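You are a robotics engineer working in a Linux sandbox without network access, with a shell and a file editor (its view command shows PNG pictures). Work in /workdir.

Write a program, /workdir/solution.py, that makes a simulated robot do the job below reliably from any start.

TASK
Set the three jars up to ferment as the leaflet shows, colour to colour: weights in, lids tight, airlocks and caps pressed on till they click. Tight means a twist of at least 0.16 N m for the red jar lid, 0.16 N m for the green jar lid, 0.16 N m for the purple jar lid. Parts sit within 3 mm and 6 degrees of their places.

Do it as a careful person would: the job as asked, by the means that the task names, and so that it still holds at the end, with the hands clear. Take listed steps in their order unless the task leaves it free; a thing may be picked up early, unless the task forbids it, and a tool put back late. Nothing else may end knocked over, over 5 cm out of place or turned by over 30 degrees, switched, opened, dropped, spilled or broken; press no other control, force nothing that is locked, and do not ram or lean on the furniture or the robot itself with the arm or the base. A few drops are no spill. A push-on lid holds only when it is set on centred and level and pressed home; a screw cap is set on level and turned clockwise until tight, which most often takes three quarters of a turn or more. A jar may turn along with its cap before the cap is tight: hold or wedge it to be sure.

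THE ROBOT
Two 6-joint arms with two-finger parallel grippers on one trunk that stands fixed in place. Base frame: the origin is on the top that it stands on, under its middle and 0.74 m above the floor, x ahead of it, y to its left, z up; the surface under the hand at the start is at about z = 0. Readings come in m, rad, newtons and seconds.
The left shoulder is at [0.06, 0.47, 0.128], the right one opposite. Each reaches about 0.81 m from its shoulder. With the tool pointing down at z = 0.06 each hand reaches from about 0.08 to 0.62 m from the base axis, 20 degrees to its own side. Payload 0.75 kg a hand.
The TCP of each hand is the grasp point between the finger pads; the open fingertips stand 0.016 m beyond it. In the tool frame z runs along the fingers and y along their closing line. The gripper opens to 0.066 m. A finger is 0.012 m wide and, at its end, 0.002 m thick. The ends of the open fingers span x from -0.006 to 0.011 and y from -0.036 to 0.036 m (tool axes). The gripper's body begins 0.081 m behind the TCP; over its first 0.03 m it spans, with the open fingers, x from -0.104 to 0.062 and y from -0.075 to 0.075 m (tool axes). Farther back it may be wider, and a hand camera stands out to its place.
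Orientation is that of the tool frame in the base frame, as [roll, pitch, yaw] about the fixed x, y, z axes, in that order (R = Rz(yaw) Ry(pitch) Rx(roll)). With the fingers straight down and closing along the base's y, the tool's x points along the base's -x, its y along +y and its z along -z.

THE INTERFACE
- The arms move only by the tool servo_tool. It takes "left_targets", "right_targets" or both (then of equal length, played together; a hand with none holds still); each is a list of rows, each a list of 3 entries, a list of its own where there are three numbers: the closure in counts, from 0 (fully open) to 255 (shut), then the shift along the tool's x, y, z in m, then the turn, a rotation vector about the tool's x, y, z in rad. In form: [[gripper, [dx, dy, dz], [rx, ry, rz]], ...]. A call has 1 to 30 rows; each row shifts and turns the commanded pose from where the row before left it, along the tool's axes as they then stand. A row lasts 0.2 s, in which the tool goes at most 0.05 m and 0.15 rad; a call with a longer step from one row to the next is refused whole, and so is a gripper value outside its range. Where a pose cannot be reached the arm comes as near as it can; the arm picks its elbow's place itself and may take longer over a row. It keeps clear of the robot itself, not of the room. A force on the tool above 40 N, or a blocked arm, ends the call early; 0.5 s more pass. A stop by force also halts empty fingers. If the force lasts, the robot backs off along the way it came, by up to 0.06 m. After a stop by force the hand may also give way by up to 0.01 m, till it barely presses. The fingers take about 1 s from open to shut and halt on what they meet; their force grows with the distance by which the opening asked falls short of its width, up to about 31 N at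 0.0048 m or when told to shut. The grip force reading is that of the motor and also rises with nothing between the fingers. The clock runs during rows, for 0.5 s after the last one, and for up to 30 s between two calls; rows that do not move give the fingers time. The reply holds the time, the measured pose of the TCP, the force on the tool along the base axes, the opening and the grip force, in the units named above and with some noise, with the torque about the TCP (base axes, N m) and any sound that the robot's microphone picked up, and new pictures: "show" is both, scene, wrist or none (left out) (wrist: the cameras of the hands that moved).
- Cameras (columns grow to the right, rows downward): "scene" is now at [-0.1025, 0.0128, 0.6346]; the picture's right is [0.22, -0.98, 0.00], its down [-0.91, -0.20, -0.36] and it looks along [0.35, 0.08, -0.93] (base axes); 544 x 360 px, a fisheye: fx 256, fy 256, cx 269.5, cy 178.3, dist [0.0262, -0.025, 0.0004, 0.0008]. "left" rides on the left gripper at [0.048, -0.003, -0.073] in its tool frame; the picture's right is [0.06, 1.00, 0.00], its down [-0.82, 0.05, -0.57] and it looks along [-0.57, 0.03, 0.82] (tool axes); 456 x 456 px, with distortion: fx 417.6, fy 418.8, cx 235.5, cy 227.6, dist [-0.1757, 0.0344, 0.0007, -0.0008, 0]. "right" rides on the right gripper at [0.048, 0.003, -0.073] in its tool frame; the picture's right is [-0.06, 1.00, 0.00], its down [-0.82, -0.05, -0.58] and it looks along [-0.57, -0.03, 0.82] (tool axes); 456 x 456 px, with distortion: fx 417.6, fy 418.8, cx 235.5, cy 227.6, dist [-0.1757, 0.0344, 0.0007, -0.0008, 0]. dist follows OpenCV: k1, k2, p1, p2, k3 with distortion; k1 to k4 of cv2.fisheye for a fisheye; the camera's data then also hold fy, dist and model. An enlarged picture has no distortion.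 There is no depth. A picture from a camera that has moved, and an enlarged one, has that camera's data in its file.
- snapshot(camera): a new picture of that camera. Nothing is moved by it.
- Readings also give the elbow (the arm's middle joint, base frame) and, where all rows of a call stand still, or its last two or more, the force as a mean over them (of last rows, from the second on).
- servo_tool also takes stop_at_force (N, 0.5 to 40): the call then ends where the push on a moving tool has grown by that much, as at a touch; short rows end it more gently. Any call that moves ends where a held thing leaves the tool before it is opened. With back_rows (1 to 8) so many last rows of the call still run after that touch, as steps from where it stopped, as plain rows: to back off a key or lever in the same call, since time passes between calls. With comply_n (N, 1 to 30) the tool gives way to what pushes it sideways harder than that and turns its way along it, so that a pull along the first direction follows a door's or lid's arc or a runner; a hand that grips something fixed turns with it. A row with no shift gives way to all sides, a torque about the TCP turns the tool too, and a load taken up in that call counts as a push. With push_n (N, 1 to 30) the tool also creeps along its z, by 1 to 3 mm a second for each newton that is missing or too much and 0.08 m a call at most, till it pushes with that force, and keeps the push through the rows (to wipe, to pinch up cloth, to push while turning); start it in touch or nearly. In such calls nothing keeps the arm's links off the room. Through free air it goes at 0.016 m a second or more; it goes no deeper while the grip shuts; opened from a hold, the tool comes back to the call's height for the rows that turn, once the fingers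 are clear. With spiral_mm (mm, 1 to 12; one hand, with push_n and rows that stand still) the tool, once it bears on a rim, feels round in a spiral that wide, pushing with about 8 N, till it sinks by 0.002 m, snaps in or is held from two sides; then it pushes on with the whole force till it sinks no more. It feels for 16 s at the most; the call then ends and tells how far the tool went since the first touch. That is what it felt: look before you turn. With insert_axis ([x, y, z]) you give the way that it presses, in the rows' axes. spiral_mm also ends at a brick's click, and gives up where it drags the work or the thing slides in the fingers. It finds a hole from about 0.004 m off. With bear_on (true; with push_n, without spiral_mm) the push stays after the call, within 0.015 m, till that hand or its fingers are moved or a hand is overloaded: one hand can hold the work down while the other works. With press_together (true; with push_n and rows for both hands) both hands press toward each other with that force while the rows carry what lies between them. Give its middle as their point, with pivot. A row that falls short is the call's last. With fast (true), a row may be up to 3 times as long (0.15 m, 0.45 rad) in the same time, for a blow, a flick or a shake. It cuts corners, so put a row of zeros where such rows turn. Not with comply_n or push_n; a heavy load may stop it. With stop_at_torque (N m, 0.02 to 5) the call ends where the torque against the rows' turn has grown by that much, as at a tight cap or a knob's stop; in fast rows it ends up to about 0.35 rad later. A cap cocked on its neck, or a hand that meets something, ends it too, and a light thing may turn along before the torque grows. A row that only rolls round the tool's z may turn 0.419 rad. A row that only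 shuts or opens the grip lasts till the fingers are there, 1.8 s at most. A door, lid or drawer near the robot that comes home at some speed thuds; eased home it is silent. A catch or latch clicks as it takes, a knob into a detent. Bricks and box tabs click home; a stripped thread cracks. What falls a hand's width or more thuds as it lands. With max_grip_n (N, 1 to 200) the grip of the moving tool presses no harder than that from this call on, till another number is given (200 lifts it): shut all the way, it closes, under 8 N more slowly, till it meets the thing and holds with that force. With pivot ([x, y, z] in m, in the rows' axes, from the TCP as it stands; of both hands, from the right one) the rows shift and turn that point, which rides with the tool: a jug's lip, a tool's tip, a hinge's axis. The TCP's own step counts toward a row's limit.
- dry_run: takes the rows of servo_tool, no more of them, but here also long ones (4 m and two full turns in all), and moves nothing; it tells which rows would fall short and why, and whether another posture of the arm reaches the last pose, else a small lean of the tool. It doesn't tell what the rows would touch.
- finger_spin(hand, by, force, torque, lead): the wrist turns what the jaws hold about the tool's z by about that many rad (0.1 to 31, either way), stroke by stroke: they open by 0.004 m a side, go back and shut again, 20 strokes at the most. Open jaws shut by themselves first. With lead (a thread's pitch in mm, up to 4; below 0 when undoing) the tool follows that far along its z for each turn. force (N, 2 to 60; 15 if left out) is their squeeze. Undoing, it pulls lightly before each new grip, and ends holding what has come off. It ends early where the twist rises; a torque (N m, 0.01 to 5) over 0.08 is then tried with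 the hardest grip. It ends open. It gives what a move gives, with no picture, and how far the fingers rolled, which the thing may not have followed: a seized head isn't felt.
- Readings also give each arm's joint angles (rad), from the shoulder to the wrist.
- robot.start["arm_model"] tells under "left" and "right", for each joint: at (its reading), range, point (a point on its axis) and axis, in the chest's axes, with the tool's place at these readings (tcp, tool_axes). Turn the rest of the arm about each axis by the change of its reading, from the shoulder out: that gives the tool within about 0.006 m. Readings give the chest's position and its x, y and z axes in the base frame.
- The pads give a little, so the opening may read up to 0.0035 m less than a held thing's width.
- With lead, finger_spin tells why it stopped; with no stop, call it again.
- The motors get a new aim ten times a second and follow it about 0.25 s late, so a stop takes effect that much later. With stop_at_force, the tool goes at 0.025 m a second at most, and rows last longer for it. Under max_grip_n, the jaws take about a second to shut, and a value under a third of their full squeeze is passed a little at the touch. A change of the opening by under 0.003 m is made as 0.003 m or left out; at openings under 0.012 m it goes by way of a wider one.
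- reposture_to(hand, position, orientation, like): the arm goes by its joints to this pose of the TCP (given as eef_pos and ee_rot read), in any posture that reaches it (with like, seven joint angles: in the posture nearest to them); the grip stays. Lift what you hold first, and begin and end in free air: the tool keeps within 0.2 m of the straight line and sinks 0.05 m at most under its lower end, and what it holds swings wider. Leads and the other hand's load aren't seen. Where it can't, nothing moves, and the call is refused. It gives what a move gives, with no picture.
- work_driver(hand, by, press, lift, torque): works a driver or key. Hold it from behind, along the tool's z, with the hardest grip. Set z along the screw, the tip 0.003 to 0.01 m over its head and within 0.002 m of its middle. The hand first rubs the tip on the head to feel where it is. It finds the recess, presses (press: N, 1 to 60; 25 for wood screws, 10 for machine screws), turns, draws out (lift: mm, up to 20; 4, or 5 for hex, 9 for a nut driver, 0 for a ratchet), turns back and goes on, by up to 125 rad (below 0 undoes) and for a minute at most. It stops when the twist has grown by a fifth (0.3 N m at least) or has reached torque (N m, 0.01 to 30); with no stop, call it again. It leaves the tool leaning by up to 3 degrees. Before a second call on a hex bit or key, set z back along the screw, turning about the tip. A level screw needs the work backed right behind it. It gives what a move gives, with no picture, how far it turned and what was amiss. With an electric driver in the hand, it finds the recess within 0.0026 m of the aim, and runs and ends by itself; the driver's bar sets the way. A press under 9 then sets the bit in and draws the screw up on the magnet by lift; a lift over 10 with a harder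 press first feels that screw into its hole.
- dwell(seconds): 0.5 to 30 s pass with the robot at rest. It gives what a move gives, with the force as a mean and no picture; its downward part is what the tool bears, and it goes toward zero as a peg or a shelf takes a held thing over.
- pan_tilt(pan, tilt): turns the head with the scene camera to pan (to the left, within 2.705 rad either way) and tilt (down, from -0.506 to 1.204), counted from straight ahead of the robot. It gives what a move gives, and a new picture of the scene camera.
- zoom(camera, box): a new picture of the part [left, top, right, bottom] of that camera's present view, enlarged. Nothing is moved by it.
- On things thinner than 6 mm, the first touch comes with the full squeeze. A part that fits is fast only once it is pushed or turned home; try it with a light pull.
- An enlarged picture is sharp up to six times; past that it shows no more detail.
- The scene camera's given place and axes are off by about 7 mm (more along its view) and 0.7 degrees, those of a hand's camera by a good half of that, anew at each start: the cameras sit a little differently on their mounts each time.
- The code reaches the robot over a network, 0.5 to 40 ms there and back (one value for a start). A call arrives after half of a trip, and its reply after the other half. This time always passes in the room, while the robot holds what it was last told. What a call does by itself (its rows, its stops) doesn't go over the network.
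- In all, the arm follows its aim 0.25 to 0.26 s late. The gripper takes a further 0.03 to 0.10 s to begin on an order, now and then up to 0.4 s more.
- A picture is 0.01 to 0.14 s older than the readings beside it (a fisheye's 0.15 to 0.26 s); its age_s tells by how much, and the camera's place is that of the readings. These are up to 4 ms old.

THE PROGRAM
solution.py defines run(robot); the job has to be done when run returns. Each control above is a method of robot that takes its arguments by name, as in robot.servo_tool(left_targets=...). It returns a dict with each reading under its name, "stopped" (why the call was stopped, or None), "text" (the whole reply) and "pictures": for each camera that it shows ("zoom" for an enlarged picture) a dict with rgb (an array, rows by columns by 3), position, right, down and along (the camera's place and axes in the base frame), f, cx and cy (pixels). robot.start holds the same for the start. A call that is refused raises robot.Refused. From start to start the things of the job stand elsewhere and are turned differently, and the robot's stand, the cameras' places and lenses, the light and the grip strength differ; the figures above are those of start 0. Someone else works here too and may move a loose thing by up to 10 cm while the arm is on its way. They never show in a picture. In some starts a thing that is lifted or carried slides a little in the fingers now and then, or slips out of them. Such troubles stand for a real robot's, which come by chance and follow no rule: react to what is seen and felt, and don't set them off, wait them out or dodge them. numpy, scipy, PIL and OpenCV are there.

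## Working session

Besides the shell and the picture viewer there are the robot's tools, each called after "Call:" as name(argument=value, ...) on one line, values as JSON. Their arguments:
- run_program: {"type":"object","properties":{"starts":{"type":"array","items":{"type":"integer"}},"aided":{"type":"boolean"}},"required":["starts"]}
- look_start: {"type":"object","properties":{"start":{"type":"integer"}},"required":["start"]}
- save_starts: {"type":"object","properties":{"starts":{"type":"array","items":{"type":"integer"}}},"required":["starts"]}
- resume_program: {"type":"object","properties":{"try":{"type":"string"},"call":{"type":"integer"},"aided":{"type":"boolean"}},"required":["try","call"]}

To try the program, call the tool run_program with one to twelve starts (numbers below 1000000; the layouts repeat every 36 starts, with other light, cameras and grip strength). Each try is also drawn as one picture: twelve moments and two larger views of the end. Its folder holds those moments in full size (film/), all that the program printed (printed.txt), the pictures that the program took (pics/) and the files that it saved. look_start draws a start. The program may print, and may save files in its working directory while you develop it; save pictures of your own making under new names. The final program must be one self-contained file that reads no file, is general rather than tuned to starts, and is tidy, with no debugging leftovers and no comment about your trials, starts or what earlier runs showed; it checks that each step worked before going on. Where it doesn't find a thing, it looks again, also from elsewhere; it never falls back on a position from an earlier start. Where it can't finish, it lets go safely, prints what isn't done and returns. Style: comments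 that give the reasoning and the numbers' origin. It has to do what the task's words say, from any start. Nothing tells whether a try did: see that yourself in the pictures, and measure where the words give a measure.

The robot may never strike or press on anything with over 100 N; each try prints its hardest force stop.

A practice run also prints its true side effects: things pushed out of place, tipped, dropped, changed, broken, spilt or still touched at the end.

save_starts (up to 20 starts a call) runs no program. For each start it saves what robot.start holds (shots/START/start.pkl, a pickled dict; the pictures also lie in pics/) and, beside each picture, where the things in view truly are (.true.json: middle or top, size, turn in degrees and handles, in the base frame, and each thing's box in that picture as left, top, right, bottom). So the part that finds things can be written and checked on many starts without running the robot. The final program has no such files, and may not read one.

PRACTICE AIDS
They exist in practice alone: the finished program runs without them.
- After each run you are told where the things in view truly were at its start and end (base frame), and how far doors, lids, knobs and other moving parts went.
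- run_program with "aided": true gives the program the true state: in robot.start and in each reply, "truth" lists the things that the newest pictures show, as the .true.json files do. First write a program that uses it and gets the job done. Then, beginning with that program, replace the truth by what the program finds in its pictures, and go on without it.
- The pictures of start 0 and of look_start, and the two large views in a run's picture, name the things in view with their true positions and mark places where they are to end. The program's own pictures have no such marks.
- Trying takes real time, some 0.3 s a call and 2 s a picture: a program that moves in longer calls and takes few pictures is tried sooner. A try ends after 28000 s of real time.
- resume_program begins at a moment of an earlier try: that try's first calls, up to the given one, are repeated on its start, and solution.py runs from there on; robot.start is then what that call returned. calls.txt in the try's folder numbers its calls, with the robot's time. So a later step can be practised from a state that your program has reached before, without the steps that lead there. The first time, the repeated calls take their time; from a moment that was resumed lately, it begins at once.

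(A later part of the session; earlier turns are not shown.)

```bash
cd /workdir && cat src/f_find.py src/g_route.py
```

```text
# ---------------------------------------------------------- finding things

# The step in each channel at which an outline counts as fully there.
CONTRAST = {'red': 0.15, 'green': 0.15, 'purple': 0.15, 'pickles': 0.09, 'beets': 0.045, 'glass': 0.05,
            'wood': 0.12, 'rack': 0.2}
# The contrast at which a thing counts as seen. Lids and caps can pass for each
# other and for an airlock's stem, so at first they are taken only with more.
SEEN, SURE = 0.42, {LID: 0.3, CAP: 0.35}


def outline(view, kind, pose):
    edges = kind.edges(apply(inverse(pose), view.eye))
    return placed(edges[edges[:, 9] > 0], pose)


def misfits(matches):
    return np.concatenate([((view.project(points) - found) * normals).sum(1) for view, points, found, normals in matches])


def contrast(view, thing, pose, shifts, hidden):
    """For each shift of the pose: how much of the outline has the thing's
    colour just inside it and not just outside, from 0 to 1."""
    edges = outline(view, thing.kind, pose)
    edges = edges[::len(edges) // 100 + 1]
    pixels, normals = across(view, edges)
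    gap = normals * 2.2 * MM * view.focal[0] / ((pose[:3, 3] - view.eye) @ view.pose[:3, 2])
    pixels = view.project(edges[:, :3] + shifts[:, None])
    channel, full, weights = view.channel(thing.channel), CONTRAST[thing.channel], None
    if thing.kind is AIRLOCK:
        # The bell is pale behind the clear body, and counts less.
        bell = apply(inverse(pose), edges[:, :3])[:, 2] > 36 * MM
        full, weights = np.where(bell, 0.3 * full, full), np.where(bell, 0.6, 1)
    inner, outer = sample(channel, pixels - gap), sample(channel, pixels + gap)
    step = np.clip((np.minimum(inner, 2.5 * full) - np.maximum(outer, -0.5 * full)) / full, -0.3, 1)
    return np.average(np.where(view.shows(pixels) & (sample(hidden, pixels - gap) < 0.5), step, 0.2), 1, weights)


def lying(heading, pitch=0.0, height=16 * MM):
    """An airlock on its side, the axis at its middle so high, its open end raised by pitch."""
    return shift(z=height) @ turn_z(heading) @ turn_y(np.pi / 2 - pitch) @ shift(z=-AIRLOCK.middle[2])


def attitudes(kind, lean):
    """The ways in which a thing may rest on the table."""
    if kind is AIRLOCK:
        return [lying(heading * DEG, lean[0] * DEG, lean[1] * MM) for heading in range(0, 360, 10)]
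    turns = {JAR: range(0, 90, 10), BLOCK: range(0, 180, 4), RACK: [0]}.get(kind, [0])
    return [turn_z(angle * DEG) for angle in turns]


def highest(candidates):
    return max(candidates, key=lambda c: c[1], default=(None, 0.0))


def search(view, thing, world, hidden, near=None, radius=0.0, lean=(0, 16)):
    """The pose on the table that fits the picture best, and its contrast."""
    kind, poses = thing.kind, attitudes(thing.kind, lean)
    low, high = world.table if near is None else np.clip([near[:2] - radius, near[:2] + radius], *world.table)
    pitch = 4 * MM if kind in (JAR, BLOCK, RACK) else 2.5 * MM
    spots = grid(np.arange(low[0], high[0], pitch), np.arange(low[1], high[1], pitch), [apply(poses[0], kind.spot)[2]])
    pixels = view.project(spots)
    # A jar's neck pales its contents in a ring, so three heights are tried.
    probes = spots[:, None] + EZ * np.array([-0.025, 0, 0.04] if kind is JAR else [0])[:, None]
    coloured = sample(view.channel(thing.channel), view.project(probes)).max(1) > 0.5 * CONTRAST[thing.channel]
    spots = spots[coloured & view.shows(pixels) & (sample(hidden, pixels) < 0.5)]
    if kind is not RACK:
        spots = spots[world.distance(spots, [world.block, *world.parts]) > 3 * MM]
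    cells = np.unique(np.round(spots[:, :2] / 0.07) @ [1, 1000], return_inverse=True)[1]

    def best(pose, shifts):
        scores = contrast(view, thing, pose, shifts, hidden)
        return frame(shifts[scores.argmax()]) @ pose, scores.max()

    def polished(pose):
        steps = np.linspace(-0.75, 0.75, 7) * pitch
        turns = [0] if len(poses) == 1 else np.linspace(-6, 6, 5) * DEG
        middle = pose @ shift(*kind.spot)
        return highest(best(nudged(middle, np.r_[0, 0, 0, 0, 0, turn]) @ shift(*-kind.spot), grid(steps, steps, [0]))
                       for turn in turns)
    coarse = [highest(best(frame(group.mean(0) - apply(attitude, kind.spot)) @ attitude, group - group.mean(0))
                      for attitude in poses) for group in (spots[cells == cell] for cell in np.unique(cells))]
    return highest(polished(pose) for pose, _ in sorted(coarse, key=lambda c: -c[1])[:3])


# How far from a guess an edge is sought, in mm, round by round.
COARSE, FINE = (3, 2, 2, 1.2, 0.8, 0.6), (0.7, 0.5, 0.4)


def refine(views, thing, pose, spread, world=None, reaches=COARSE):
    """Fits the pose to the edges in the views, by steps about the thing's middle
    of about the given spread. Returns the pose and the share of the outline in
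    view that then lies on an edge. Edges are first taken in the thing's colour,
    which ignores shadows, and last in all colours, which is sharper."""
    kind = thing.kind
    middle, back, step = pose @ shift(*kind.middle), shift(*-kind.middle), np.zeros(6)
    for reach in np.array(reaches) * MM:
        pose, matches, count = nudged(middle, step) @ back, [], 0
        fine = reach < 1 * MM and kind is not JAR
        for view in views:
            edges = kind.edges(apply(inverse(pose), view.eye))
            edges = edges if fine else edges[edges[:, 9] > 0]
            points = apply(pose, edges[:, :3])
            seen = view.shows(view.project(points))
            if world is not None:
                sight = points[:, None] + unit(view.eye - points)[:, None] * np.arange(4, 130, 5)[:, None] * MM
                seen &= world.distance(sight, [thing]).min(1) > 0
            if not seen.any():
                continue
            edges = edges[seen]
            pixels = max(reach * view.focal[0] / ((middle[:3, 3] - view.eye) @ view.pose[:3, 2]), 1.5)
            found, normals, steps = match_edges(view, placed(edges, pose), round(2 * pixels) / 2, None if fine else thing.channel)
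            good = steps > (0.035 if fine else 0.15 * CONTRAST[thing.channel])
            matches.append((view, edges[good, :3], found[good], normals[good], edges[good, 9] > 0))
            count += edges[:, 9].sum()
        if sum(len(m[1]) for m in matches) < 12:
            return pose, 0.0

        def residuals(x):
            moved = nudged(middle, x) @ back
            return misfits([(m[0], apply(moved, m[1]), m[2], m[3]) for m in matches])
        step, _ = solve(residuals, step, 0, spread, max(pixels / 3, 0.6), 3)
    close = np.abs(residuals(step)) < (2.0 if kind is JAR else 1.0)
    return nudged(middle, step) @ back, (close & np.concatenate([m[4] for m in matches])).sum() / max(count, 25)


def support(view, kind, pose, steps):
    """For each small step (shift, turn about the thing's middle) from the pose: the
    share of the thing's edges that lie on a step of colour in the picture."""
    edges = placed(kind.edges(apply(inverse(pose), view.eye)), pose)
    edges = edges[view.shows(view.project(edges[:, :3]))]
    if len(edges) < 12:
        return np.zeros(len(steps))
    edges, middle = edges[::len(edges) // 120 + 1], apply(pose, kind.middle)
    turns = Rotation.from_rotvec(steps[:, 3:]).as_matrix()
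    pixels = view.project((edges[:, :3] - middle) @ turns.transpose(0, 2, 1) + middle + steps[:, None, :3])
    gap = 1.3 * across(view, edges)[1]
    step = np.linalg.norm(sample(view.rgb, pixels + gap) - sample(view.rgb, pixels - gap), axis=-1)
    return np.where(view.shows(pixels), step / (step + 0.05), 0.4).mean(1)


def resting(kind, height=1.5 * MM):
    """How far a thing on the table may be off a first guess, for refine()."""
    return np.array([5 * MM, 5 * MM, height, 0.15 * DEG, 0.15 * DEG, (6 if kind in (JAR, AIRLOCK, BLOCK, RACK) else 0.01) * DEG])


def blank(view, hidden, thing):
    """Marks the pixels that a known thing covers, so that nothing else is made of them."""
    for solid in thing.kind.solids:
        pixels = view.project(apply(thing.pose, solid.skin()))
        if np.abs(pixels).max() < 5000:
            hull = cv2.convexHull(np.round(pixels).astype(np.int32))
            cv2.fillConvexPoly(hidden, hull, 1)
            cv2.polylines(hidden, [hull], True, 1, 5)


def find_table(view, world):
    """Draws the table's bounds in to where the map stops being white."""
    x, y = np.arange(0.2, 0.75, 0.004), np.arange(-0.72, 0.72, 0.004)
    rgb = sample(view.rgb, view.project(grid(x, y, [0]))).reshape(len(x), len(y), 3)
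    white = (rgb.min(2) > 0.6) & (np.ptp(rgb, axis=2) < 0.15)
    off = y[(white[x < 0.6].mean(0) < 0.3) & (np.abs(y) > 0.45)]
    beyond = x[(white[:, np.abs(y) < 0.5].mean(1) < 0.5) & (x > 0.55)]
    world.table[:, 1] = off[off < 0].max(initial=-0.7) + 0.01, off[off > 0].min(initial=0.7) - 0.01
    world.table[1, 0] = beyond.min(initial=0.72) - 0.01


def find_leaflet(view):
    """By its print: the digits 5 and 6 and two dark drawings of the rack, with
    blank paper round them (mm to the left of its middle, and up the sheet)."""
    marks = np.array([(191, 127), (91, 127), (25, 57), (0, 53), (-25, 49), (-120, 67), (-150, 67), (-180, 67),
                      (0, 20), (-150, 30), (-150, 100), (-50, 125), (-100, 40), (150, 12), (60, 100), (30, 125)])
    points = apply(turn_y(LEAFLET_LEAN), np.c_[np.zeros(len(marks)), marks] * MM)
    dark = cv2.GaussianBlur(view.channel('dark'), (0, 0), 4)
    places, best, best_pose = grid(np.arange(0.36, 0.7, 0.004), np.arange(-0.35, 0.35, 0.004), [0]), 0, None
    for angle in np.arange(-30, 31, 2) * DEG:
        values = sample(dark, view.project(places[:, None] + apply(turn_z(angle), points)))
        scores = np.sort(values[:, :8])[:, 1:6].mean(1) - np.sort(values[:, 8:])[:, 2:7].mean(1)
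        if scores.max() > best:
            best, best_pose = scores.max(), frame(places[scores.argmax()]) @ turn_z(angle) @ turn_y(LEAFLET_LEAN)
    return best_pose, best


class Head:
    """The scene camera, turned so that it sees the whole table."""

    def __init__(self, robot):
        self.robot, self.correction = robot, np.zeros(6)
        self.wide = View(robot.pan_tilt(pan=0, tilt=1.1)['pictures']['scene'])

    def zoom(self, centre, side):
        corner = np.clip(centre - side / 2, 0, self.wide.size - side)
        return self.robot.zoom(camera='scene', box=[int(k) for k in (*corner, *(corner + side))])['pictures']['zoom']

    def map(self):
        corners = self.wide.project(grid([0, 0.3, 0.64], [-0.62, 0, 0.62], [0, 0.1]))
        low, high = corners.min(0), corners.max(0)
        side = ((high - low) / [4, 2]).max() + 6
        centres = grid(*[np.linspace(a + side / 2, b - side / 2, n) for a, b, n in zip(low, high, (4, 2))])
        view = table_map([self.zoom(centre, side) for centre in centres])
        view.pose = nudged(view.pose, self.correction)
        return view

    def close_up(self, point):
        view = View(self.zoom(self.wide.project(point), 70))
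        view.pose = nudged(view.pose, self.correction)
        return view

    def find_rack(self, view, world):
        """The rack fixes the frame of all later work. It is level and on the
        table, which also corrects the height and lean of this camera."""
        rack, given = world.rack, view.pose
        rack.pose, score = search(view, rack, world, view.hidden, np.array([0.3, 0]), 0.25)
        if score < 0.5:
            raise Trouble('the rack was not found')
        start, x = rack.pose, np.zeros(6)

        def residuals(x):
            self.correction = np.r_[0, 0, x[3:], 0]
            view.pose, rack.pose = nudged(given, self.correction), nudged(start, np.r_[x[:2], 0, 0, 0, x[2]])
            return misfits([(view, apply(rack.pose, local), found, normals)])
        for reach in (8, 5, 3, 2, 2):
            _, points, found, normals = match_rack(view, rack, reach)
            local = apply(inverse(rack.pose), points)
            x, _ = solve(residuals, x, 0, np.array([0.03, 0.03, 3 * DEG, 0.008, 0.7 * DEG, 0.7 * DEG]), max(reach / 4, 0.4))
            residuals(x)


def match_rack(view, rack, reach):
    edges = outline(view, RACK, rack.pose)
    found, normals, steps = match_edges(view, edges, reach, 'rack' if reach > 2 else None)
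    return view, edges[steps > 0.06, :3], found[steps > 0.06], normals[steps > 0.06]


def in_block(view, thing, world, hidden):
    """An airlock may still stand in one of the block's three holes, on its collar."""
    shifts = grid([0], [-0.07, 0, 0.07], [0]) @ world.block.pose[:3, :3].T
    pose = world.block.pose @ shift(z=13 * MM)
    scores = contrast(view, thing, pose, shifts, hidden)
    return frame(shifts[scores.argmax()]) @ pose, scores.max()


def survey(view, world, things):
    """Finds the things in a map of the table, the surest kinds first. One that
    does not show keeps the place where it was last seen."""
    hidden = view.hidden.copy()
    for thing in [world.rack, *world.parts]:
        if thing.pose is not None and thing not in things:
            blank(view, hidden, thing)
    found = {}

    def take(thing, pose, score):
        found[thing], thing.pose = score, pose
        if thing.kind is not BLOCK:
            blank(view, hidden, thing)
    things = sorted(things, key=lambda t: (BLOCK, JAR, LID, CAP, AIRLOCK, WEIGHT).index(t.kind))
    nearby = grid(*[np.linspace(-3, 3, 7) * MM] * 2, [0])
    for thing in (t for t in things if t.pose is not None):
        score = contrast(view, thing, thing.pose, nearby, hidden).max()
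        if score > max(SEEN, thing.score - 0.15):
            take(thing, thing.pose, score)
    for sure in (True, False):
        for thing in (t for t in things if t not in found):
            pose, score = search(view, thing, world, hidden)
            if thing.kind is AIRLOCK and world.block.pose is not None:
                pose, score = highest([(pose, score), in_block(view, thing, world, hidden)])
            if score > (SURE.get(thing.kind, 0) if sure else 0) + SEEN:
                take(thing, refine([view], thing, pose, resting(thing.kind, 0.1 * MM))[0], score)
                thing.score = score
    return found


# ------------------------------------------------------------------ routes

TRAVEL_ROOM = 0.018


def carried_points(arm):
    return None if arm.held is None else apply(arm.in_hand, arm.held.kind.skin)


def raised(arm, q, height, inward):
    """The way from q straight up to a height, drawn toward the shoulder by at least inward."""
    start = arm.pose(q)
    toward = unit((SHOULDER[arm.side] - start[:3, 3]) * [1, 1, 0])
    for pull in inward + np.array([0, 0.02, 0.05, 0.09]):
        path = arm.line(nudged(start, np.r_[toward * pull + EZ * max(height - start[2, 3], 0), 0, 0, 0]), start)
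        if path is not None:
            return [q, *path]
    return None


def swing(arm, start, goal):
    """The way by the joints; an open jar is kept upright along it."""
    path = list(np.linspace(start, goal, int(np.abs(goal - start).max() / 0.04) + 2))
    if arm.held is not None and arm.held.kind is JAR:
        for i in range(1, len(path) - 1):
            pose = arm.pose(path[i])
            q = arm.joints_for(nudged(pose, np.r_[0, 0, 0, np.cross((pose @ arm.in_hand)[:3, 2], EZ)]))
            if q is None or np.abs(q - path[i]).max() > 0.6:
                return None
            path[i] = q
    return path


def route(world, arm, goal, opening):
    """The lowest clear way to the goal: up, across, down. Low, so that whatever
    slips from the fingers falls as short a way as can be."""
    carried = carried_points(arm)
    at_ends = world.clearance(arm, [arm.q, goal], opening, carried)
    ends = np.array([arm.pose()[:3, 3], arm.pose(goal)[:3, 3]])
    best, best_room = None, -np.inf
    heights = np.arange(ends[:, 2].min(), 0.36, 0.02)
    for height, inward in sorted(itertools.product(heights, (0, 0.06, 0.14)), key=lambda c: c[0] + 1.5 * c[1]):
        up, down = raised(arm, arm.q, height, inward), raised(arm, goal, height, inward)
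        over = up and down and swing(arm, up[-1], down[-1])
        if not over:
            continue
        path = up + over[1:-1] + down[::-1]
        # Near its ends the way can have no more room than the ends have.
        gone = np.linalg.norm(np.array([arm.pose(q)[:3, 3] for q in path])[:, None] - ends, axis=2)
        needed = np.minimum((at_ends - 2 * MM + 0.15 * gone).min(1), TRAVEL_ROOM)
        room = (world.clearance(arm, path, opening, carried) - needed).min()
        if room >= 0:
            return path[1:]
        if room > best_room:
            best, best_room = path[1:], room
    if best_room < -0.012:
        raise Trouble(f'no clear way for the {arm.side} arm')
    return best


def travel(world, arm, goal, **options):
    if not arm.anchored:
        arm.anchor()
    arm.follow(route(world, arm, goal, max(arm.opening, FULL_OPENING * (1 - arm.grip / 255))), **options)


def parking(arm):
    """High up beside the table, out of the head's sight of it and of the other arm's way."""
    return np.array([0.45 * np.sign(SHOULDER[arm.side][1]), -0.78, 1.87, 0, 1.75, 0])


def park(world, arm):
    if np.abs(arm.q - parking(arm)).max() > 0.1:
        travel(world, arm, parking(arm), pace=0.035)


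# ------------------------------------------------------------- calibration
# The hands truly lie degrees off their readings. The rack is screwed down and
# of known size, so each arm looks at it from several sides, and the errors of
# its joints are fitted to those pictures. The fingers' edges, seen in the same
# pictures, tell how the camera sits on the hand.

CAMERA = frame((0.048, 0, -0.073)) @ turn_y(-34.8 * DEG)


def calibration_postures(world, arm, count):
    """Clear postures with the rack in view, as unlike each other as can be."""
    random, found = np.random.default_rng(0), []
    for _ in range(1500):
        heading, tilt, roll, along, far = random.uniform((-np.pi, 0, -np.pi, -0.1, 0.19), (np.pi, 1.05, np.pi, 0.1, 0.3))
        camera = turn_z(heading) @ turn_y(np.pi - tilt) @ turn_z(roll) @ CAMERA
        camera[:3, 3] = apply(world.rack.pose, (0, along, 0.03)) - far * camera[:3, 2]
        q = arm.joints_for(camera @ inverse(CAMERA)) if camera[2, 2] < -0.6 else None
        if q is not None and q[2] > 0.6 and q[4] > 0.5 and abs(q[3]) < 1.2:
            found.append(q)
    found = np.array(found)[world.clearance(arm, found, FULL_OPENING) > 0.04]
    if len(found) < count:
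        raise Trouble(f'the {arm.side} arm has no clear view of the rack')
    scaled, chosen = found / found.std(0), [0]
    while len(chosen) < count:
        chosen.append(np.linalg.norm(scaled[:, None] - scaled[chosen], axis=2).min(1).argmax())
    return sorted(found[chosen], key=lambda q: q[5])


def fit_mount(arm, views):
    for reach in (25, 14, 8, 5, 3, 2):
        matches = []
        for view in views:
            view.pose, edges = nudged(view.given_mount, arm.mount), finger_edges(view.opening)
            view.hidden = np.zeros_like(view.hidden)
            found, normals, steps = match_edges(view, edges, reach, 'dark')
            matches.append((view, edges[steps > 0.3, :3], found[steps > 0.3], normals[steps > 0.3]))

        def residuals(mount):
            for view in views:
                view.pose = nudged(view.given_mount, mount)
            return misfits(matches)
        arm.mount, _ = solve(residuals, arm.mount, 0, MOUNT_SPREAD, max(reach / 3, 0.4))
    for view in views:
        arm.locate(view)


def aim_at_rack(view, rack):
    """Turns and shifts one view until the rack's outline lies on the picture."""
    start, edges = view.pose, outline(view, RACK, rack.pose)
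    wood = cv2.GaussianBlur(view.channel('rack'), (0, 0), 2)
    turns = Rotation.from_rotvec(grid(*[np.arange(-7, 7.1, 1) * DEG] * 3))
    axes = turns.as_matrix() @ start[:3, :3]
    inner, outer = (view.lens((edges[:, :3] + side * 3 * MM * edges[:, 6:9] - view.eye) @ axes) for side in (-1, 1))
    score = ((sample(wood, inner) - sample(wood, outer)) * view.shows(outer)).sum(1)
    step = np.r_[0, 0, 0, turns.as_rotvec()[score.argmax()]]
    for reach in (12, 8, 5, 3):
        view.pose = nudged(start, step)
        match = match_rack(view, rack, reach)

        def residuals(x):
            view.pose = nudged(start, x)
            return misfits([match])
        step, _ = solve(residuals, step, 0, np.r_[np.full(3, 0.015), np.full(3, 0.08)], reach / 4)
    return match


def fit_arm(arm, views, rack):
    """Returns how far the rack's edges lie off the fit in each view, in pixels."""
    matches = [aim_at_rack(view, rack) for view in views]

    def residuals(error):
        for view in views:
            view.pose = arm.pose(view.q, error) @ view.mount
        return misfits(matches)
    for scale, reach in ((20, 0), (6, 0), (2, 6), (1, 3), (0.6, 2), (0.5, 0)):
        arm.error, _ = solve(residuals, arm.error, 0, ARM_SPREAD, scale)
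        residuals(arm.error)
        if reach:
            matches = [match_rack(view, rack, reach) for view in views]
    return np.array([np.median(np.abs(misfits([m]))) if len(m[1]) > 20 else np.inf for m in matches])


def calibrate(world, arm):
    views = []
    for i, q in enumerate(calibration_postures(world, arm, 12)):
        arm.grip = counts((0.066, 0.04, 0.055, 0.025)[i % 4])
        travel(world, arm, q)
        views.append(arm.view())
    fit_mount(arm, views)
    return fit_arm(arm, views, world.rack), views
```

```bash
cd /workdir && cat src/h_plan.py src/i_hands.py src/j_fit.py src/k_job.py
```

```text
# ------------------------------------------------------------------- plans

class Grip:
    """How a kind of part is held (mm and degrees). The point pad of the tool's
    x-z plane lies on the part's axis at one of the heights, and the tool leans
    off that axis by one of the tilts: the first set for fitting the part, both
    for merely moving it. The fingers open by margin more than its width. rise
    is the straight way down to its place, back the way on which the fingers
    clear it, mass its weight in kg."""

    def __init__(self, width, margin, pad, heights, tilts, more_tilts, rise, back, mass):
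        self.width, self.opening, self.rise, self.back = np.array([width, width + margin, rise, back]) * MM
        self.mass = mass
        self.pad, self.heights, self.tilts, self.more_tilts = np.array(pad) * MM, heights, tilts, more_tilts

    def holds(self, fitting):
        """The part's pose in the tool's frame for each way to hold it, with a cost."""
        tilts = self.tilts + (() if fitting else self.more_tilts)
        for (i, height), (k, tilt) in itertools.product(enumerate(self.heights), enumerate(tilts)):
            # A leaning fingertip dips by its half width; low grips make up for that.
            height = height * MM + (height < 20) * 5 * MM * abs(np.sin(tilt * DEG))
            tool = shift(z=height) @ turn_y(np.pi - tilt * DEG) @ shift(-self.pad[0], 0, -self.pad[1])
            yield 0.3 * i + 0.12 * k, inverse(tool)


LEANS = (12, -12, 24, -24, 36)
GRIPS = {JAR: Grip(56, 10, (2.5, 0), (70,), (0, *LEANS), (), 38, 60, 0.25),
         WEIGHT: Grip(14, 14, (3, 10.5), (17.5,), (0,), LEANS, 28, 24, 0.03),
         LID: Grip(55, 11, (0, 10), (8.5,), (0,), LEANS, 18, 22, 0.01),
         AIRLOCK: Grip(31.6, 13, (3, 6), (50,), (-45, -52, -38, -60, 60, 45, 0, 20), (-90, -75, 75), 16, 40, 0.02),
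         CAP: Grip(37.8, 13, (3, 12), (6.5,), (0, *LEANS), (), 18, 20, 0.005)}
# How high each part's origin lies over that of the one that carries it.
SEATS = {JAR: 10 * MM, WEIGHT: 84 * MM, LID: 97 * MM, AIRLOCK: 12 * MM, CAP: 71.5 * MM}
CARRIERS = {WEIGHT: JAR, LID: JAR, AIRLOCK: LID, CAP: AIRLOCK}


def seat(world, part):
    """The pose in which a part is to end."""
    if part.kind is JAR:
        return world.rack.pose @ shift(0, POCKET_Y[part.colour], SEATS[JAR])
    carrier = world.part(CARRIERS[part.kind], part.colour)
    return (carrier.pose if carrier.done else seat(world, carrier)) @ shift(z=SEATS[part.kind])


def strain(q):
    """Grows as the elbow or the wrist straightens and as the rolls near their ends."""
    return (np.exp((JOINT_LOW[2] - q[2]) / 0.2) + np.exp((JOINT_LOW[4] - q[4]) / 0.25)
            + 0.3 * (q[3] / 1.2) ** 2 + 0.4 * (q[5] / 2.9) ** 4)


def look_offset(kind, in_hand):
    """From the gripping pose back to one where the camera has the whole part in
    view: it sees from 6 to 64 degrees off the fingers' direction."""
    back = 0.09 if kind is JAR else 0.055
    x, _, z = apply(in_hand, kind.middle) - CAMERA[:3, 3]
    return shift(max(x + (z + back) * np.tan(24 * DEG), 0), 0, -back)


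def stance(world, arm, part, pose, in_hand, placing, near=None):
    """The best tool pose that holds the part so while it has this pose, turned
    about its axis as suits. The hand must also be able to rise from there and to
    draw back along its fingers. Returns the cost and the tool's pose."""
    grip, found = GRIPS[part.kind], []
    seated = placing and np.linalg.norm(pose[:3, 3] - seat(world, part)[:3, 3]) < 0.02
    rise = grip.rise if seated else 0.012
    back = shift(z=-grip.back)
    last = shift(z=-grip.back / 2) if placing else look_offset(part.kind, in_hand)
    points, _ = hand_points(grip.opening)
    floor = min(apply(pose, part.kind.skin)[:, 2].min(), 0) + 1.5 * MM
    for turn in np.arange(0, 360, 90 if part.kind is JAR else 15) * DEG:
        tool = pose @ turn_z(turn) @ inverse(in_hand)
        if tool[2, 2] < -0.35 and apply(tool, points)[:, 2].min() > floor:
            joints = [arm.joints_for(p) for p in (tool, shift(z=rise) @ tool, tool @ back, tool @ last)]
            if all(q is not None for q in joints) and np.ptp(joints, axis=0).max() < 1:
                found.append((tool, joints))
    if not found:
        return np.inf, None
    skip = [p for p in world.parts if p is part or (seated and p.done and p.colour == part.colour)]
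    rooms = world.clearance(arm, [q for _, joints in found for q in joints], grip.opening, skip=skip, table=0.05)
    costs = []
    for (tool, joints), room in zip(found, rooms.reshape(-1, 4).min(1)):
        cost = 4 * np.exp(-room / 0.006) + max(strain(q) for q in joints) + 2 * abs(tool[2, 1])
        costs.append(np.inf if room < 1.5 * MM else cost + (0 if near is None else np.abs(joints[0] - near).max()))
    return min(costs), found[np.argmin(costs)][0]


def plan(world, arms, part, start, goal, fitting):
    """The best way to bring a part from one pose to another in one go: its cost,
    the arm and the hold. Without a goal, just the best way to pick it up."""
    best = (np.inf, None, None)
    for arm in arms:
        for cost, in_hand in GRIPS[part.kind].holds(fitting):
            if cost < best[0] and goal is not None:
                cost += stance(world, arm, part, goal, in_hand, True)[0]
            if cost < best[0]:
                cost += stance(world, arm, part, start, in_hand, False)[0]
            if cost < best[0]:
                best = (cost, arm, in_hand)
    return best


def later(world, part):
    """The world as it will be when the part's turn has come."""
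    future = copy.copy(world)
    future.parts = [p if p is part else copy.copy(p) for p in world.parts]
    for other in future.parts:
        if KINDS.index(other.kind) < KINDS.index(part.kind) and not other.done:
            other.pose, other.done = seat(future, other), True
    return future


def free_spot(world, arms, part):
    """A place on the table to which the part can be brought, and from which it
    can be fitted in one go when its turn comes."""
    future, goal = later(world, part), seat(world, part)
    able = [arm for arm in arms if any(stance(future, arm, part, goal, in_hand, True)[0] < np.inf
                                       for _, in_hand in GRIPS[part.kind].holds(True))]
    spots = grid(np.arange(0.1, 0.5, 0.02), np.arange(-0.46, 0.47, 0.02), [0.01])
    room = np.minimum(world.distance(spots, [part]), future.distance(spots + EZ * 0.08, [part]))
    room -= 0.02 * (part.kind is AIRLOCK)
    far = np.min([np.linalg.norm((spots - SHOULDER[arm.side])[:, :2], axis=1) for arm in able], 0, initial=1)
    # Behind the rack the jars would hide it from the head.
    hidden = (spots[:, 0] > goal[0, 3]) & (np.abs(spots[:, 1] - world.rack.pose[1, 3]) < 0.22)
    merit = 4 * np.minimum(room, 0.07) - np.linalg.norm(spots - part.middle, axis=1) - 0.15 * hidden - 2 * np.maximum(far - 0.5, 0)
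    best, tried = (np.inf, None), []
    for spot in spots[np.argsort(-merit)][((room > 0.04) & (far < 0.58))[np.argsort(-merit)]] * [1, 1, 0]:
        if any(np.linalg.norm(spot - other) < 0.035 for other in tried):
            continue
        tried.append(spot)
        away = np.arctan2(*(SHOULDER[able[0].side] - spot)[1::-1])
        attitudes = ([lying(away + turn * DEG) for turn in (0, 40, -40, 90, -90, 180)] if part.kind is AIRLOCK
                     else [turn_z(away)])
        for pose in (frame(spot) @ attitude for attitude in attitudes):
            cost = plan(future, able, part, pose, goal, True)[0]
            if cost < min(best[0], EASY):
                cost += plan(world, arms, part, part.pose, pose, False)[0]
                best = min(best, (cost, pose), key=lambda c: c[0])
        if best[0] < 1.5 + 0.5 * len(tried) or len(tried) > 25:
            break
    if best[1] is None:
        raise Trouble(f'there is no way to bring the {part} nearer')
    return best[1]


# The cost of a plan above which a detour by the table is worth trying.
EASY = 4.5


# ------------------------------------------------------ picking and placing

# An airlock lies flat, across a cap, or with one end up on something: pitch in
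# degrees and height of its middle in mm.
AIRLOCK_LEANS = ((0, 16), (0, 30), (-15, 25), (19, 19))


def fitness(views, part, pose):
    return np.mean([contrast(view, part, pose, np.zeros((1, 3)), view.hidden)[0] for view in views])


def sight(world, views, part):
    """The part's pose by the hand's camera: near where it should be, or else as
    far off as someone may have moved it."""
    view, kind = views[-1], part.kind
    hidden = view.hidden.copy()
    for other in world.parts:
        if other is not part and other.pose is not None and other.channel == part.channel and kind is WEIGHT:
            blank(view, hidden, other)
    spread = resting(kind, 3 * MM)
    if kind is AIRLOCK:
        spread[2:5] = 6 * MM, 6 * DEG, 6 * DEG
    for radius in (0.025, 0.13):
        starts = [search(view, part, world, hidden, apply(part.pose, kind.spot), radius, lean)[0]
                  for lean in AIRLOCK_LEANS[:4 if kind is AIRLOCK else 1]]
        fits = [refine(views, part, start, spread, world) for start in starts + [part.pose] if start is not None]
        pose, score = highest((pose, min(fitness(views, part, pose), 0.25 + share)) for pose, share in fits)
        if score > 0.55:
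            return pose
    raise Lost(f'the {part} is not where it was')


def grounded(kind, pose):
    """A part that is seen a little above or below the table lies on it: the rest is the arm's error."""
    gap = apply(pose, kind.skin)[:, 2].min()
    return shift(z=-gap) @ pose if gap < 6 * MM else pose


def approach(world, arm, part, in_hand):
    """Brings the open hand in front of the part, looking until it is lined up. Returns the tool's pose for the grip."""
    kind, back = part.kind, look_offset(part.kind, in_hand)
    tool = stance(world, arm, part, part.pose, in_hand, False)[1]
    arm.grip = 0
    for _ in range(3):
        views = []
        for aside in ((0.035, -0.035, 0) if kind is AIRLOCK else (0,)):
            q = arm.joints_for(tool @ back @ shift(0, aside, -abs(aside) / 2))
            if not aside or (not views and q is not None and world.clearance(arm, [q], FULL_OPENING)[0] > 0.008):
                travel(world, arm, q)
                views.append(arm.view())
        seen = sight(world, views, part)
        part.pose = grounded(kind, seen)
        tool = stance(world, arm, part, part.pose, in_hand, False, arm.q)[1]
        if tool is None:
            raise Trouble(f'the {part} needs another grip')
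        miss = difference(tool @ back, arm.pose())
        if np.linalg.norm(miss[:3]) < 0.02 and np.linalg.norm(miss[3:]) < 20 * DEG:
            return seen @ inverse(part.pose) @ tool
    raise Trouble(f'the {part} seems to be somewhere else at each look')


def holding(arm):
    return arm.held is not None and -5 * MM < arm.opening - GRIPS[arm.held.kind].width < 2.5 * MM


def check_hold(arm, doubt=1.0):
    """Sees how the part sits between the fingers, which leave it free only to
    slide and to swing in their plane. The less the doubt, the more it takes to
    believe that it has moved. Returns the picture."""
    part, view = arm.held, arm.view()
    if not holding(arm):
        raise Lost(f'the {part} is not in the fingers')
    outside, view.pose = view.pose, view.mount
    sight = unit((apply(arm.in_hand, part.kind.middle) - view.eye) * [1, 0, 1])
    u, w, swing = grid(np.arange(-8, 8.1, 0.4), np.arange(-7.5, 7.6, 1.5), np.arange(-14, 15, 2)).T
    steps = np.c_[(np.outer(u, np.cross(EY, sight)) + np.outer(w, sight)) * MM, np.outer(swing, EY) * DEG]
    moved = np.sqrt(u ** 2 + w ** 2 + (swing / 2) ** 2)
    best = (support(view, part.kind, arm.in_hand, steps) - 0.008 / doubt * moved).argmax()
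    start = nudged(arm.in_hand @ shift(*part.kind.middle), steps[best]) @ shift(*-part.kind.middle)
    spread = np.array([0.7 * MM, 0.3 * MM, 0.7 * MM, 0.5 * DEG, 1 * DEG, 0.5 * DEG])
    arm.in_hand, _ = refine([view], part, start, spread, reaches=FINE)
    view.pose = outside
    return view


def pick(world, arm, part, in_hand):
    grip = GRIPS[part.kind]
    tool = approach(world, arm, part, in_hand)
    arm.grip = counts(grip.opening)
    short = tool @ shift(z=-grip.back)
    arm.glide(short)
    arm.settle(short, 1 * MM, 2 * MM)
    arm.glide(tool, 0.006)
    arm.settle(tool, 0.8 * MM, 1 * MM, 2)
    arm.set_grip(0)
    arm.held, arm.in_hand, arm.load = part, inverse(arm.pose()) @ tool @ in_hand, grip.mass
    # The fingers centre the part and square it.
    arm.in_hand = frame(arm.in_hand[:3, 3] * [1, 0, 1], in_hand[:3, :3])
    part.pose = None
    arm.glide(shift(z=0.012) @ tool, 0.006)
    check_hold(arm)


def let_go(arm, pose, opening=None):
    """Opens the fingers and draws back along them."""
    part = arm.held
    arm.set_grip(opening or GRIPS[part.kind].opening)
    part.pose, arm.held, arm.load = pose, None, 0.0
    start = arm.pose()
    for back in np.array([1.2, 1, 0.7, 0.4]) * GRIPS[part.kind].back:
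        path = arm.line(start @ shift(z=-back))
        if path is not None:
            return arm.follow(path, 0.008)


def hover(world, arm, goal, rise):
    """Carries the part to that far over its goal. Returns the part's pose at the goal, turned as it is held."""
    part = arm.held
    tool = stance(world, arm, part, goal, arm.in_hand, True)[1]
    if tool is None:
        raise Trouble(f'the {part} cannot be placed as it is held')
    travel(world, arm, arm.joints_for(shift(z=rise) @ tool), pace=0.018 if part.kind is JAR else 0.025)
    return tool @ arm.in_hand


def height_over(arm, goal):
    return (arm.pose() @ arm.in_hand)[2, 3] - goal[2, 3]


def hold_at(arm, goal, height):
    arm.settle(shift(z=height) @ goal @ inverse(arm.in_hand))


def lower(arm, goal, height, pace=0.003):
    """Moves the held part to that height over its goal, if nothing is in the way. Returns the height reached."""
    arm.glide(shift(z=height) @ goal @ inverse(arm.in_hand), pace, learn=False)
    return height_over(arm, goal)


def put_down(world, arm, pose):
    goal = hover(world, arm, pose, 0.012)
    check_hold(arm, 0.5)
    hold_at(arm, goal, 0.010)
    lower(arm, goal, -2 * MM)
    let_go(arm, goal)


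# ------------------------------------------------------------------ fitting

# Heights in mm over a part's seat: where it comes to rest under a light push, and
# where it would land on the rim instead.
RESTS = {JAR: (0, 28), WEIGHT: (0, 26), LID: (5.5, 13), AIRLOCK: (2, 9), CAP: (2, 9.5)}
# Where else to try when it lands on the rim, in mm.
PROBES = [(0, 0)] + [(r * np.cos(a), r * np.sin(a)) for r, n in ((1.8, 4), (3.4, 6)) for a in np.arange(n) * 2 * np.pi / n + r]


def line_up(world, arm, goal, height):
    """Holds the part over its goal. High up and with the hand leaning, the arm's
    error grows to millimetres, so there the goal is taken from the lid as the
    same picture shows it."""
    part = arm.held
    lid = world.part(LID, part.colour)
    seen, spread = lid.pose, np.array([4 * MM, 4 * MM, 1.5 * MM, 0.2 * DEG, 0.2 * DEG, 0.01 * DEG])
    for _ in range(3):
        view = check_hold(arm, 0.5)
        if part.kind in (AIRLOCK, CAP):
            blank(view, view.hidden, Thing(part.kind, pose=arm.pose() @ arm.in_hand))
            starts = [shift(x * MM, y * MM) @ seen for x, y in ((0, 0), (4, 0), (-4, 0), (0, 4), (0, -4))]
            pose, share = highest(refine([view], lid, start, spread, world) for start in starts)
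            if share > 0.4:
                goal, seen = frame(pose[:3, 3] - seen[:3, 3]) @ goal, frame(pose[:3, 3], seen[:3, :3])
        miss = difference(shift(z=height) @ goal, arm.pose() @ arm.in_hand)
        hold_at(arm, goal, height)
        if np.hypot(*miss[:2]) < 3 * MM and np.linalg.norm(miss[3:]) < 3 * DEG:
            break
    return goal


def enter(world, arm):
    """Brings the held part into the mouth of its seat. Returns the pose that it is to have there."""
    part = arm.held
    rest, rim = np.array(RESTS[part.kind]) * MM
    aim = line_up(world, arm, hover(world, arm, seat(world, part), GRIPS[part.kind].rise), rim + 6 * MM)
    for x, y in PROBES:
        goal = shift(x * MM, y * MM) @ aim
        hold_at(arm, goal, rim + 4 * MM)
        if rim < 20 * MM or lower(arm, goal, rim - 10 * MM) < rim - 4 * MM:
            if part.kind is WEIGHT:
                hold_at(arm, goal, 7 * MM)
            if lower(arm, goal, rest - 3 * MM, 0.004) < rest + 4.5 * MM and holding(arm):
                return goal
        lower(arm, goal, rim + 4 * MM)
    raise Trouble(f'the {part} does not go into its place')


def set_in(world, arm):
    """Jars and weights just rest in their places. In a jar's neck there is little room to open the fingers."""
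    part = arm.held
    enter(world, arm)
    arm.ease()
    let_go(arm, seat(world, part), 19 * MM if part.kind is WEIGHT else None)


def press_on(world, arm):
    """Presses harder and harder until the click. The robot stops itself at a reading of 40 N."""
    part, arm.sounds = arm.held, ''
    goal = enter(world, arm)
    try:
        for force in range(3, 37, 3):
            height = height_over(arm, goal)
            if 'snap' in arm.sounds or height < -6 * MM:
                break
            arm.bear_down(shift(z=height) @ goal @ inverse(arm.in_hand), goal[:3, 3], force)
        arm.ease()
    except Stopped:
        arm.anchor()
    if 'snap' not in arm.sounds:
        raise Trouble(f'the {part} did not click')
    let_go(arm, seat(world, part))


# A lid goes down its thread by this much a radian.
THREAD_LEAD = 3.8 * MM / (2 * np.pi)
# The reading at which a lid is tight: the 0.16 N m asked for, and as much again for the wrist's friction.
TIGHT = 0.32


def stroke(arm, axis, way, lead):
    """Joint angles for turning the hand about a lid's axis (way 1: clockwise) as far as the arm easily goes."""
    path, tool = [arm.q], inverse(axis) @ arm.pose()
    for angle in way * np.arange(6, 360, 6) * DEG:
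        q = arm.joints_for(axis @ turn_z(-angle) @ shift(z=-lead * angle) @ tool)
        if q is None or np.abs(q - path[-1]).max() > 0.3 or strain(q) > max(strain(path[0]) + 0.4, 1.2):
            break
        path.append(q)
    return path[1:]


def proves_tight(arm, axis):
    """Leans on the lid in small steps. One that is not tight just follows."""
    tool = inverse(axis) @ arm.pose(arm.command)
    for angle in np.arange(1, 13) * 0.014:
        q = arm.joints_for(axis @ turn_z(-angle) @ tool, 0.08)
        if q is None:
            break
        arm.send([q, q, q])
        if arm.reply[arm.side + '_wrist_torque'][2] > TIGHT:
            arm.ease()
            return True
    return False


def screw_on(world, arm):
    lid = arm.held
    goal = enter(world, arm)
    turned, tight = 0.0, False
    while not tight:
        before, path = arm.pose(), stroke(arm, goal, 1, THREAD_LEAD)
        if turned > 8 * np.pi:
            raise Trouble(f'the {lid} does not catch its thread')
        if len(path) < 3:
            arm.set_grip(FULL_OPENING)
            path = stroke(arm, goal, -1, 0)
            if len(path) > 3:
                arm.follow(path, learn=False)
            arm.set_grip(0)
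            if len(path) <= 3 or not holding(arm):
                raise Trouble(f'the {lid} cannot be gripped anew')
            continue
        try:
            arm.follow(path, 0.01, 0.06, learn=False, stop_at_torque=0.2)
        except Stopped:
            arm.anchor()
            tight = proves_tight(arm, goal)
        turned += (0.1 - difference(arm.pose(), before)[5]) % (2 * np.pi) - 0.1
    if turned < np.pi or height_over(arm, goal) > 5 * MM:
        raise Trouble(f'the {lid} sits askew on its thread')
    let_go(arm, seat(world, lid))


FITTINGS = {JAR: set_in, WEIGHT: set_in, LID: screw_on, AIRLOCK: press_on, CAP: press_on}


# ----------------------------------------------------------------- the job

class Job:
    def __init__(self, robot):
        self.robot, self.world, self.head = robot, World(), None
        self.arms = [Arm(robot, side) for side in SHOULDER]

    def use(self, arm=None):
        """Only one arm is ever over the table."""
        for other in self.arms:
            if other is not arm:
                park(self.world, other)

    def loose(self, kind=None):
        return [part for part in self.world.parts if not part.done and kind in (None, part.kind)]

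    def look_over(self, view=None):
        world, weights = self.world, self.loose(WEIGHT)
        self.use()
        before = [part.pose for part in weights if part.pose is not None]
        found = survey(view or self.head.map(), world, [world.block, *self.loose()])
        # The weights are alike: each jar gets the one that lies most to its side.
        poses = [part.pose for part in weights if part in found]
        poses += [old for old in before if all(np.linalg.norm((old - new)[:3, 3]) > 0.03 for new in poses)]
        poses = sorted(poses[:len(weights)], key=lambda pose: pose[1, 3])
        for part, pose in itertools.zip_longest(weights[::-1], poses):
            part.pose = pose

    def prepare(self):
        world = self.world
        self.use()
        self.head = Head(self.robot)
        view = self.head.map()
        self.head.find_rack(view, world)
        find_table(view, world)
        world.leaflet.pose, _ = find_leaflet(view)
        self.look_over(view)
        for arm in self.arms:
            self.use(arm)
            calibrate(world, arm)

    def take(self, part, goal, fitting):
        cost, arm, in_hand = plan(self.world, self.arms, part, part.pose, goal, fitting)
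        if arm is None:
            raise Trouble(f'there is no way to take the {part}')
        self.use(arm)
        pick(self.world, arm, part, in_hand)
        return arm

    def move_aside(self, part):
        spot = free_spot(self.world, self.arms, part)
        put_down(self.world, self.take(part, spot, False), spot)

    def fit(self, part):
        world = self.world
        if part.pose is None:
            raise Lost(f'the {part} is nowhere to be seen')
        cost = plan(world, self.arms, part, part.pose, seat(world, part), True)[0]
        if cost > EASY and (cost == np.inf or not part.moved):
            self.move_aside(part)
            part.moved = True
        FITTINGS[part.kind](world, self.take(part, seat(world, part), True))
        part.done = True

    def make_room(self):
        """Parts that lie so close to the rack that the filled rack would bar the way to them are moved first."""
        world = self.world
        for part in self.loose():
            if part.pose is not None and part.kind is not JAR:
                then = plan(later(world, part), self.arms, part, part.pose, None, False)[0]
                if then > EASY and plan(world, self.arms, part, part.pose, None, False)[0] < then - 1:
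                    self.persist(part, self.move_aside, 2)

    def recover(self):
        """Frees the hands after a trouble: what they still hold is put down, what they lost is forgotten."""
        for arm in self.arms:
            if arm.held is not None:
                if holding(arm):
                    try:
                        put_down(self.world, arm, free_spot(self.world, [arm], arm.held))
                    except Trouble as trouble:
                        print(trouble)
                if arm.held is not None:
                    let_go(arm, None)

    def persist(self, part, step, attempts):
        for _ in range(attempts):
            try:
                self.look_over()
                return step(part)
            except Trouble as trouble:
                print(f'{part}: {trouble}')
                self.recover()

    def turn_order(self, kind):
        """The jars come from the left and the lids from the right, and the far place goes first, so
        that nothing has to pass over a finished one. The middle airlock needs room at its sides."""
        order = {LID: (0, 1, 2), AIRLOCK: (1, 0, 2), CAP: (0, 1, 2)}.get(kind, (2, 1, 0))
        return [self.world.part(kind, COLOURS[i]) for i in order]

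    def work(self):
        self.prepare()
        self.make_room()
        for kind in KINDS:
            for part in self.turn_order(kind):
                if all(self.world.part(earlier, part.colour).done for earlier in KINDS[:KINDS.index(kind)]):
                    self.persist(part, self.fit, 4)


def run(robot):
    job = Job(robot)
    try:
        job.work()
        job.use()
    except Trouble as trouble:
        print(trouble)
    print('Not done: ' + ', '.join(map(str, job.loose())) if job.loose() else 'All three jars are set up.')
```

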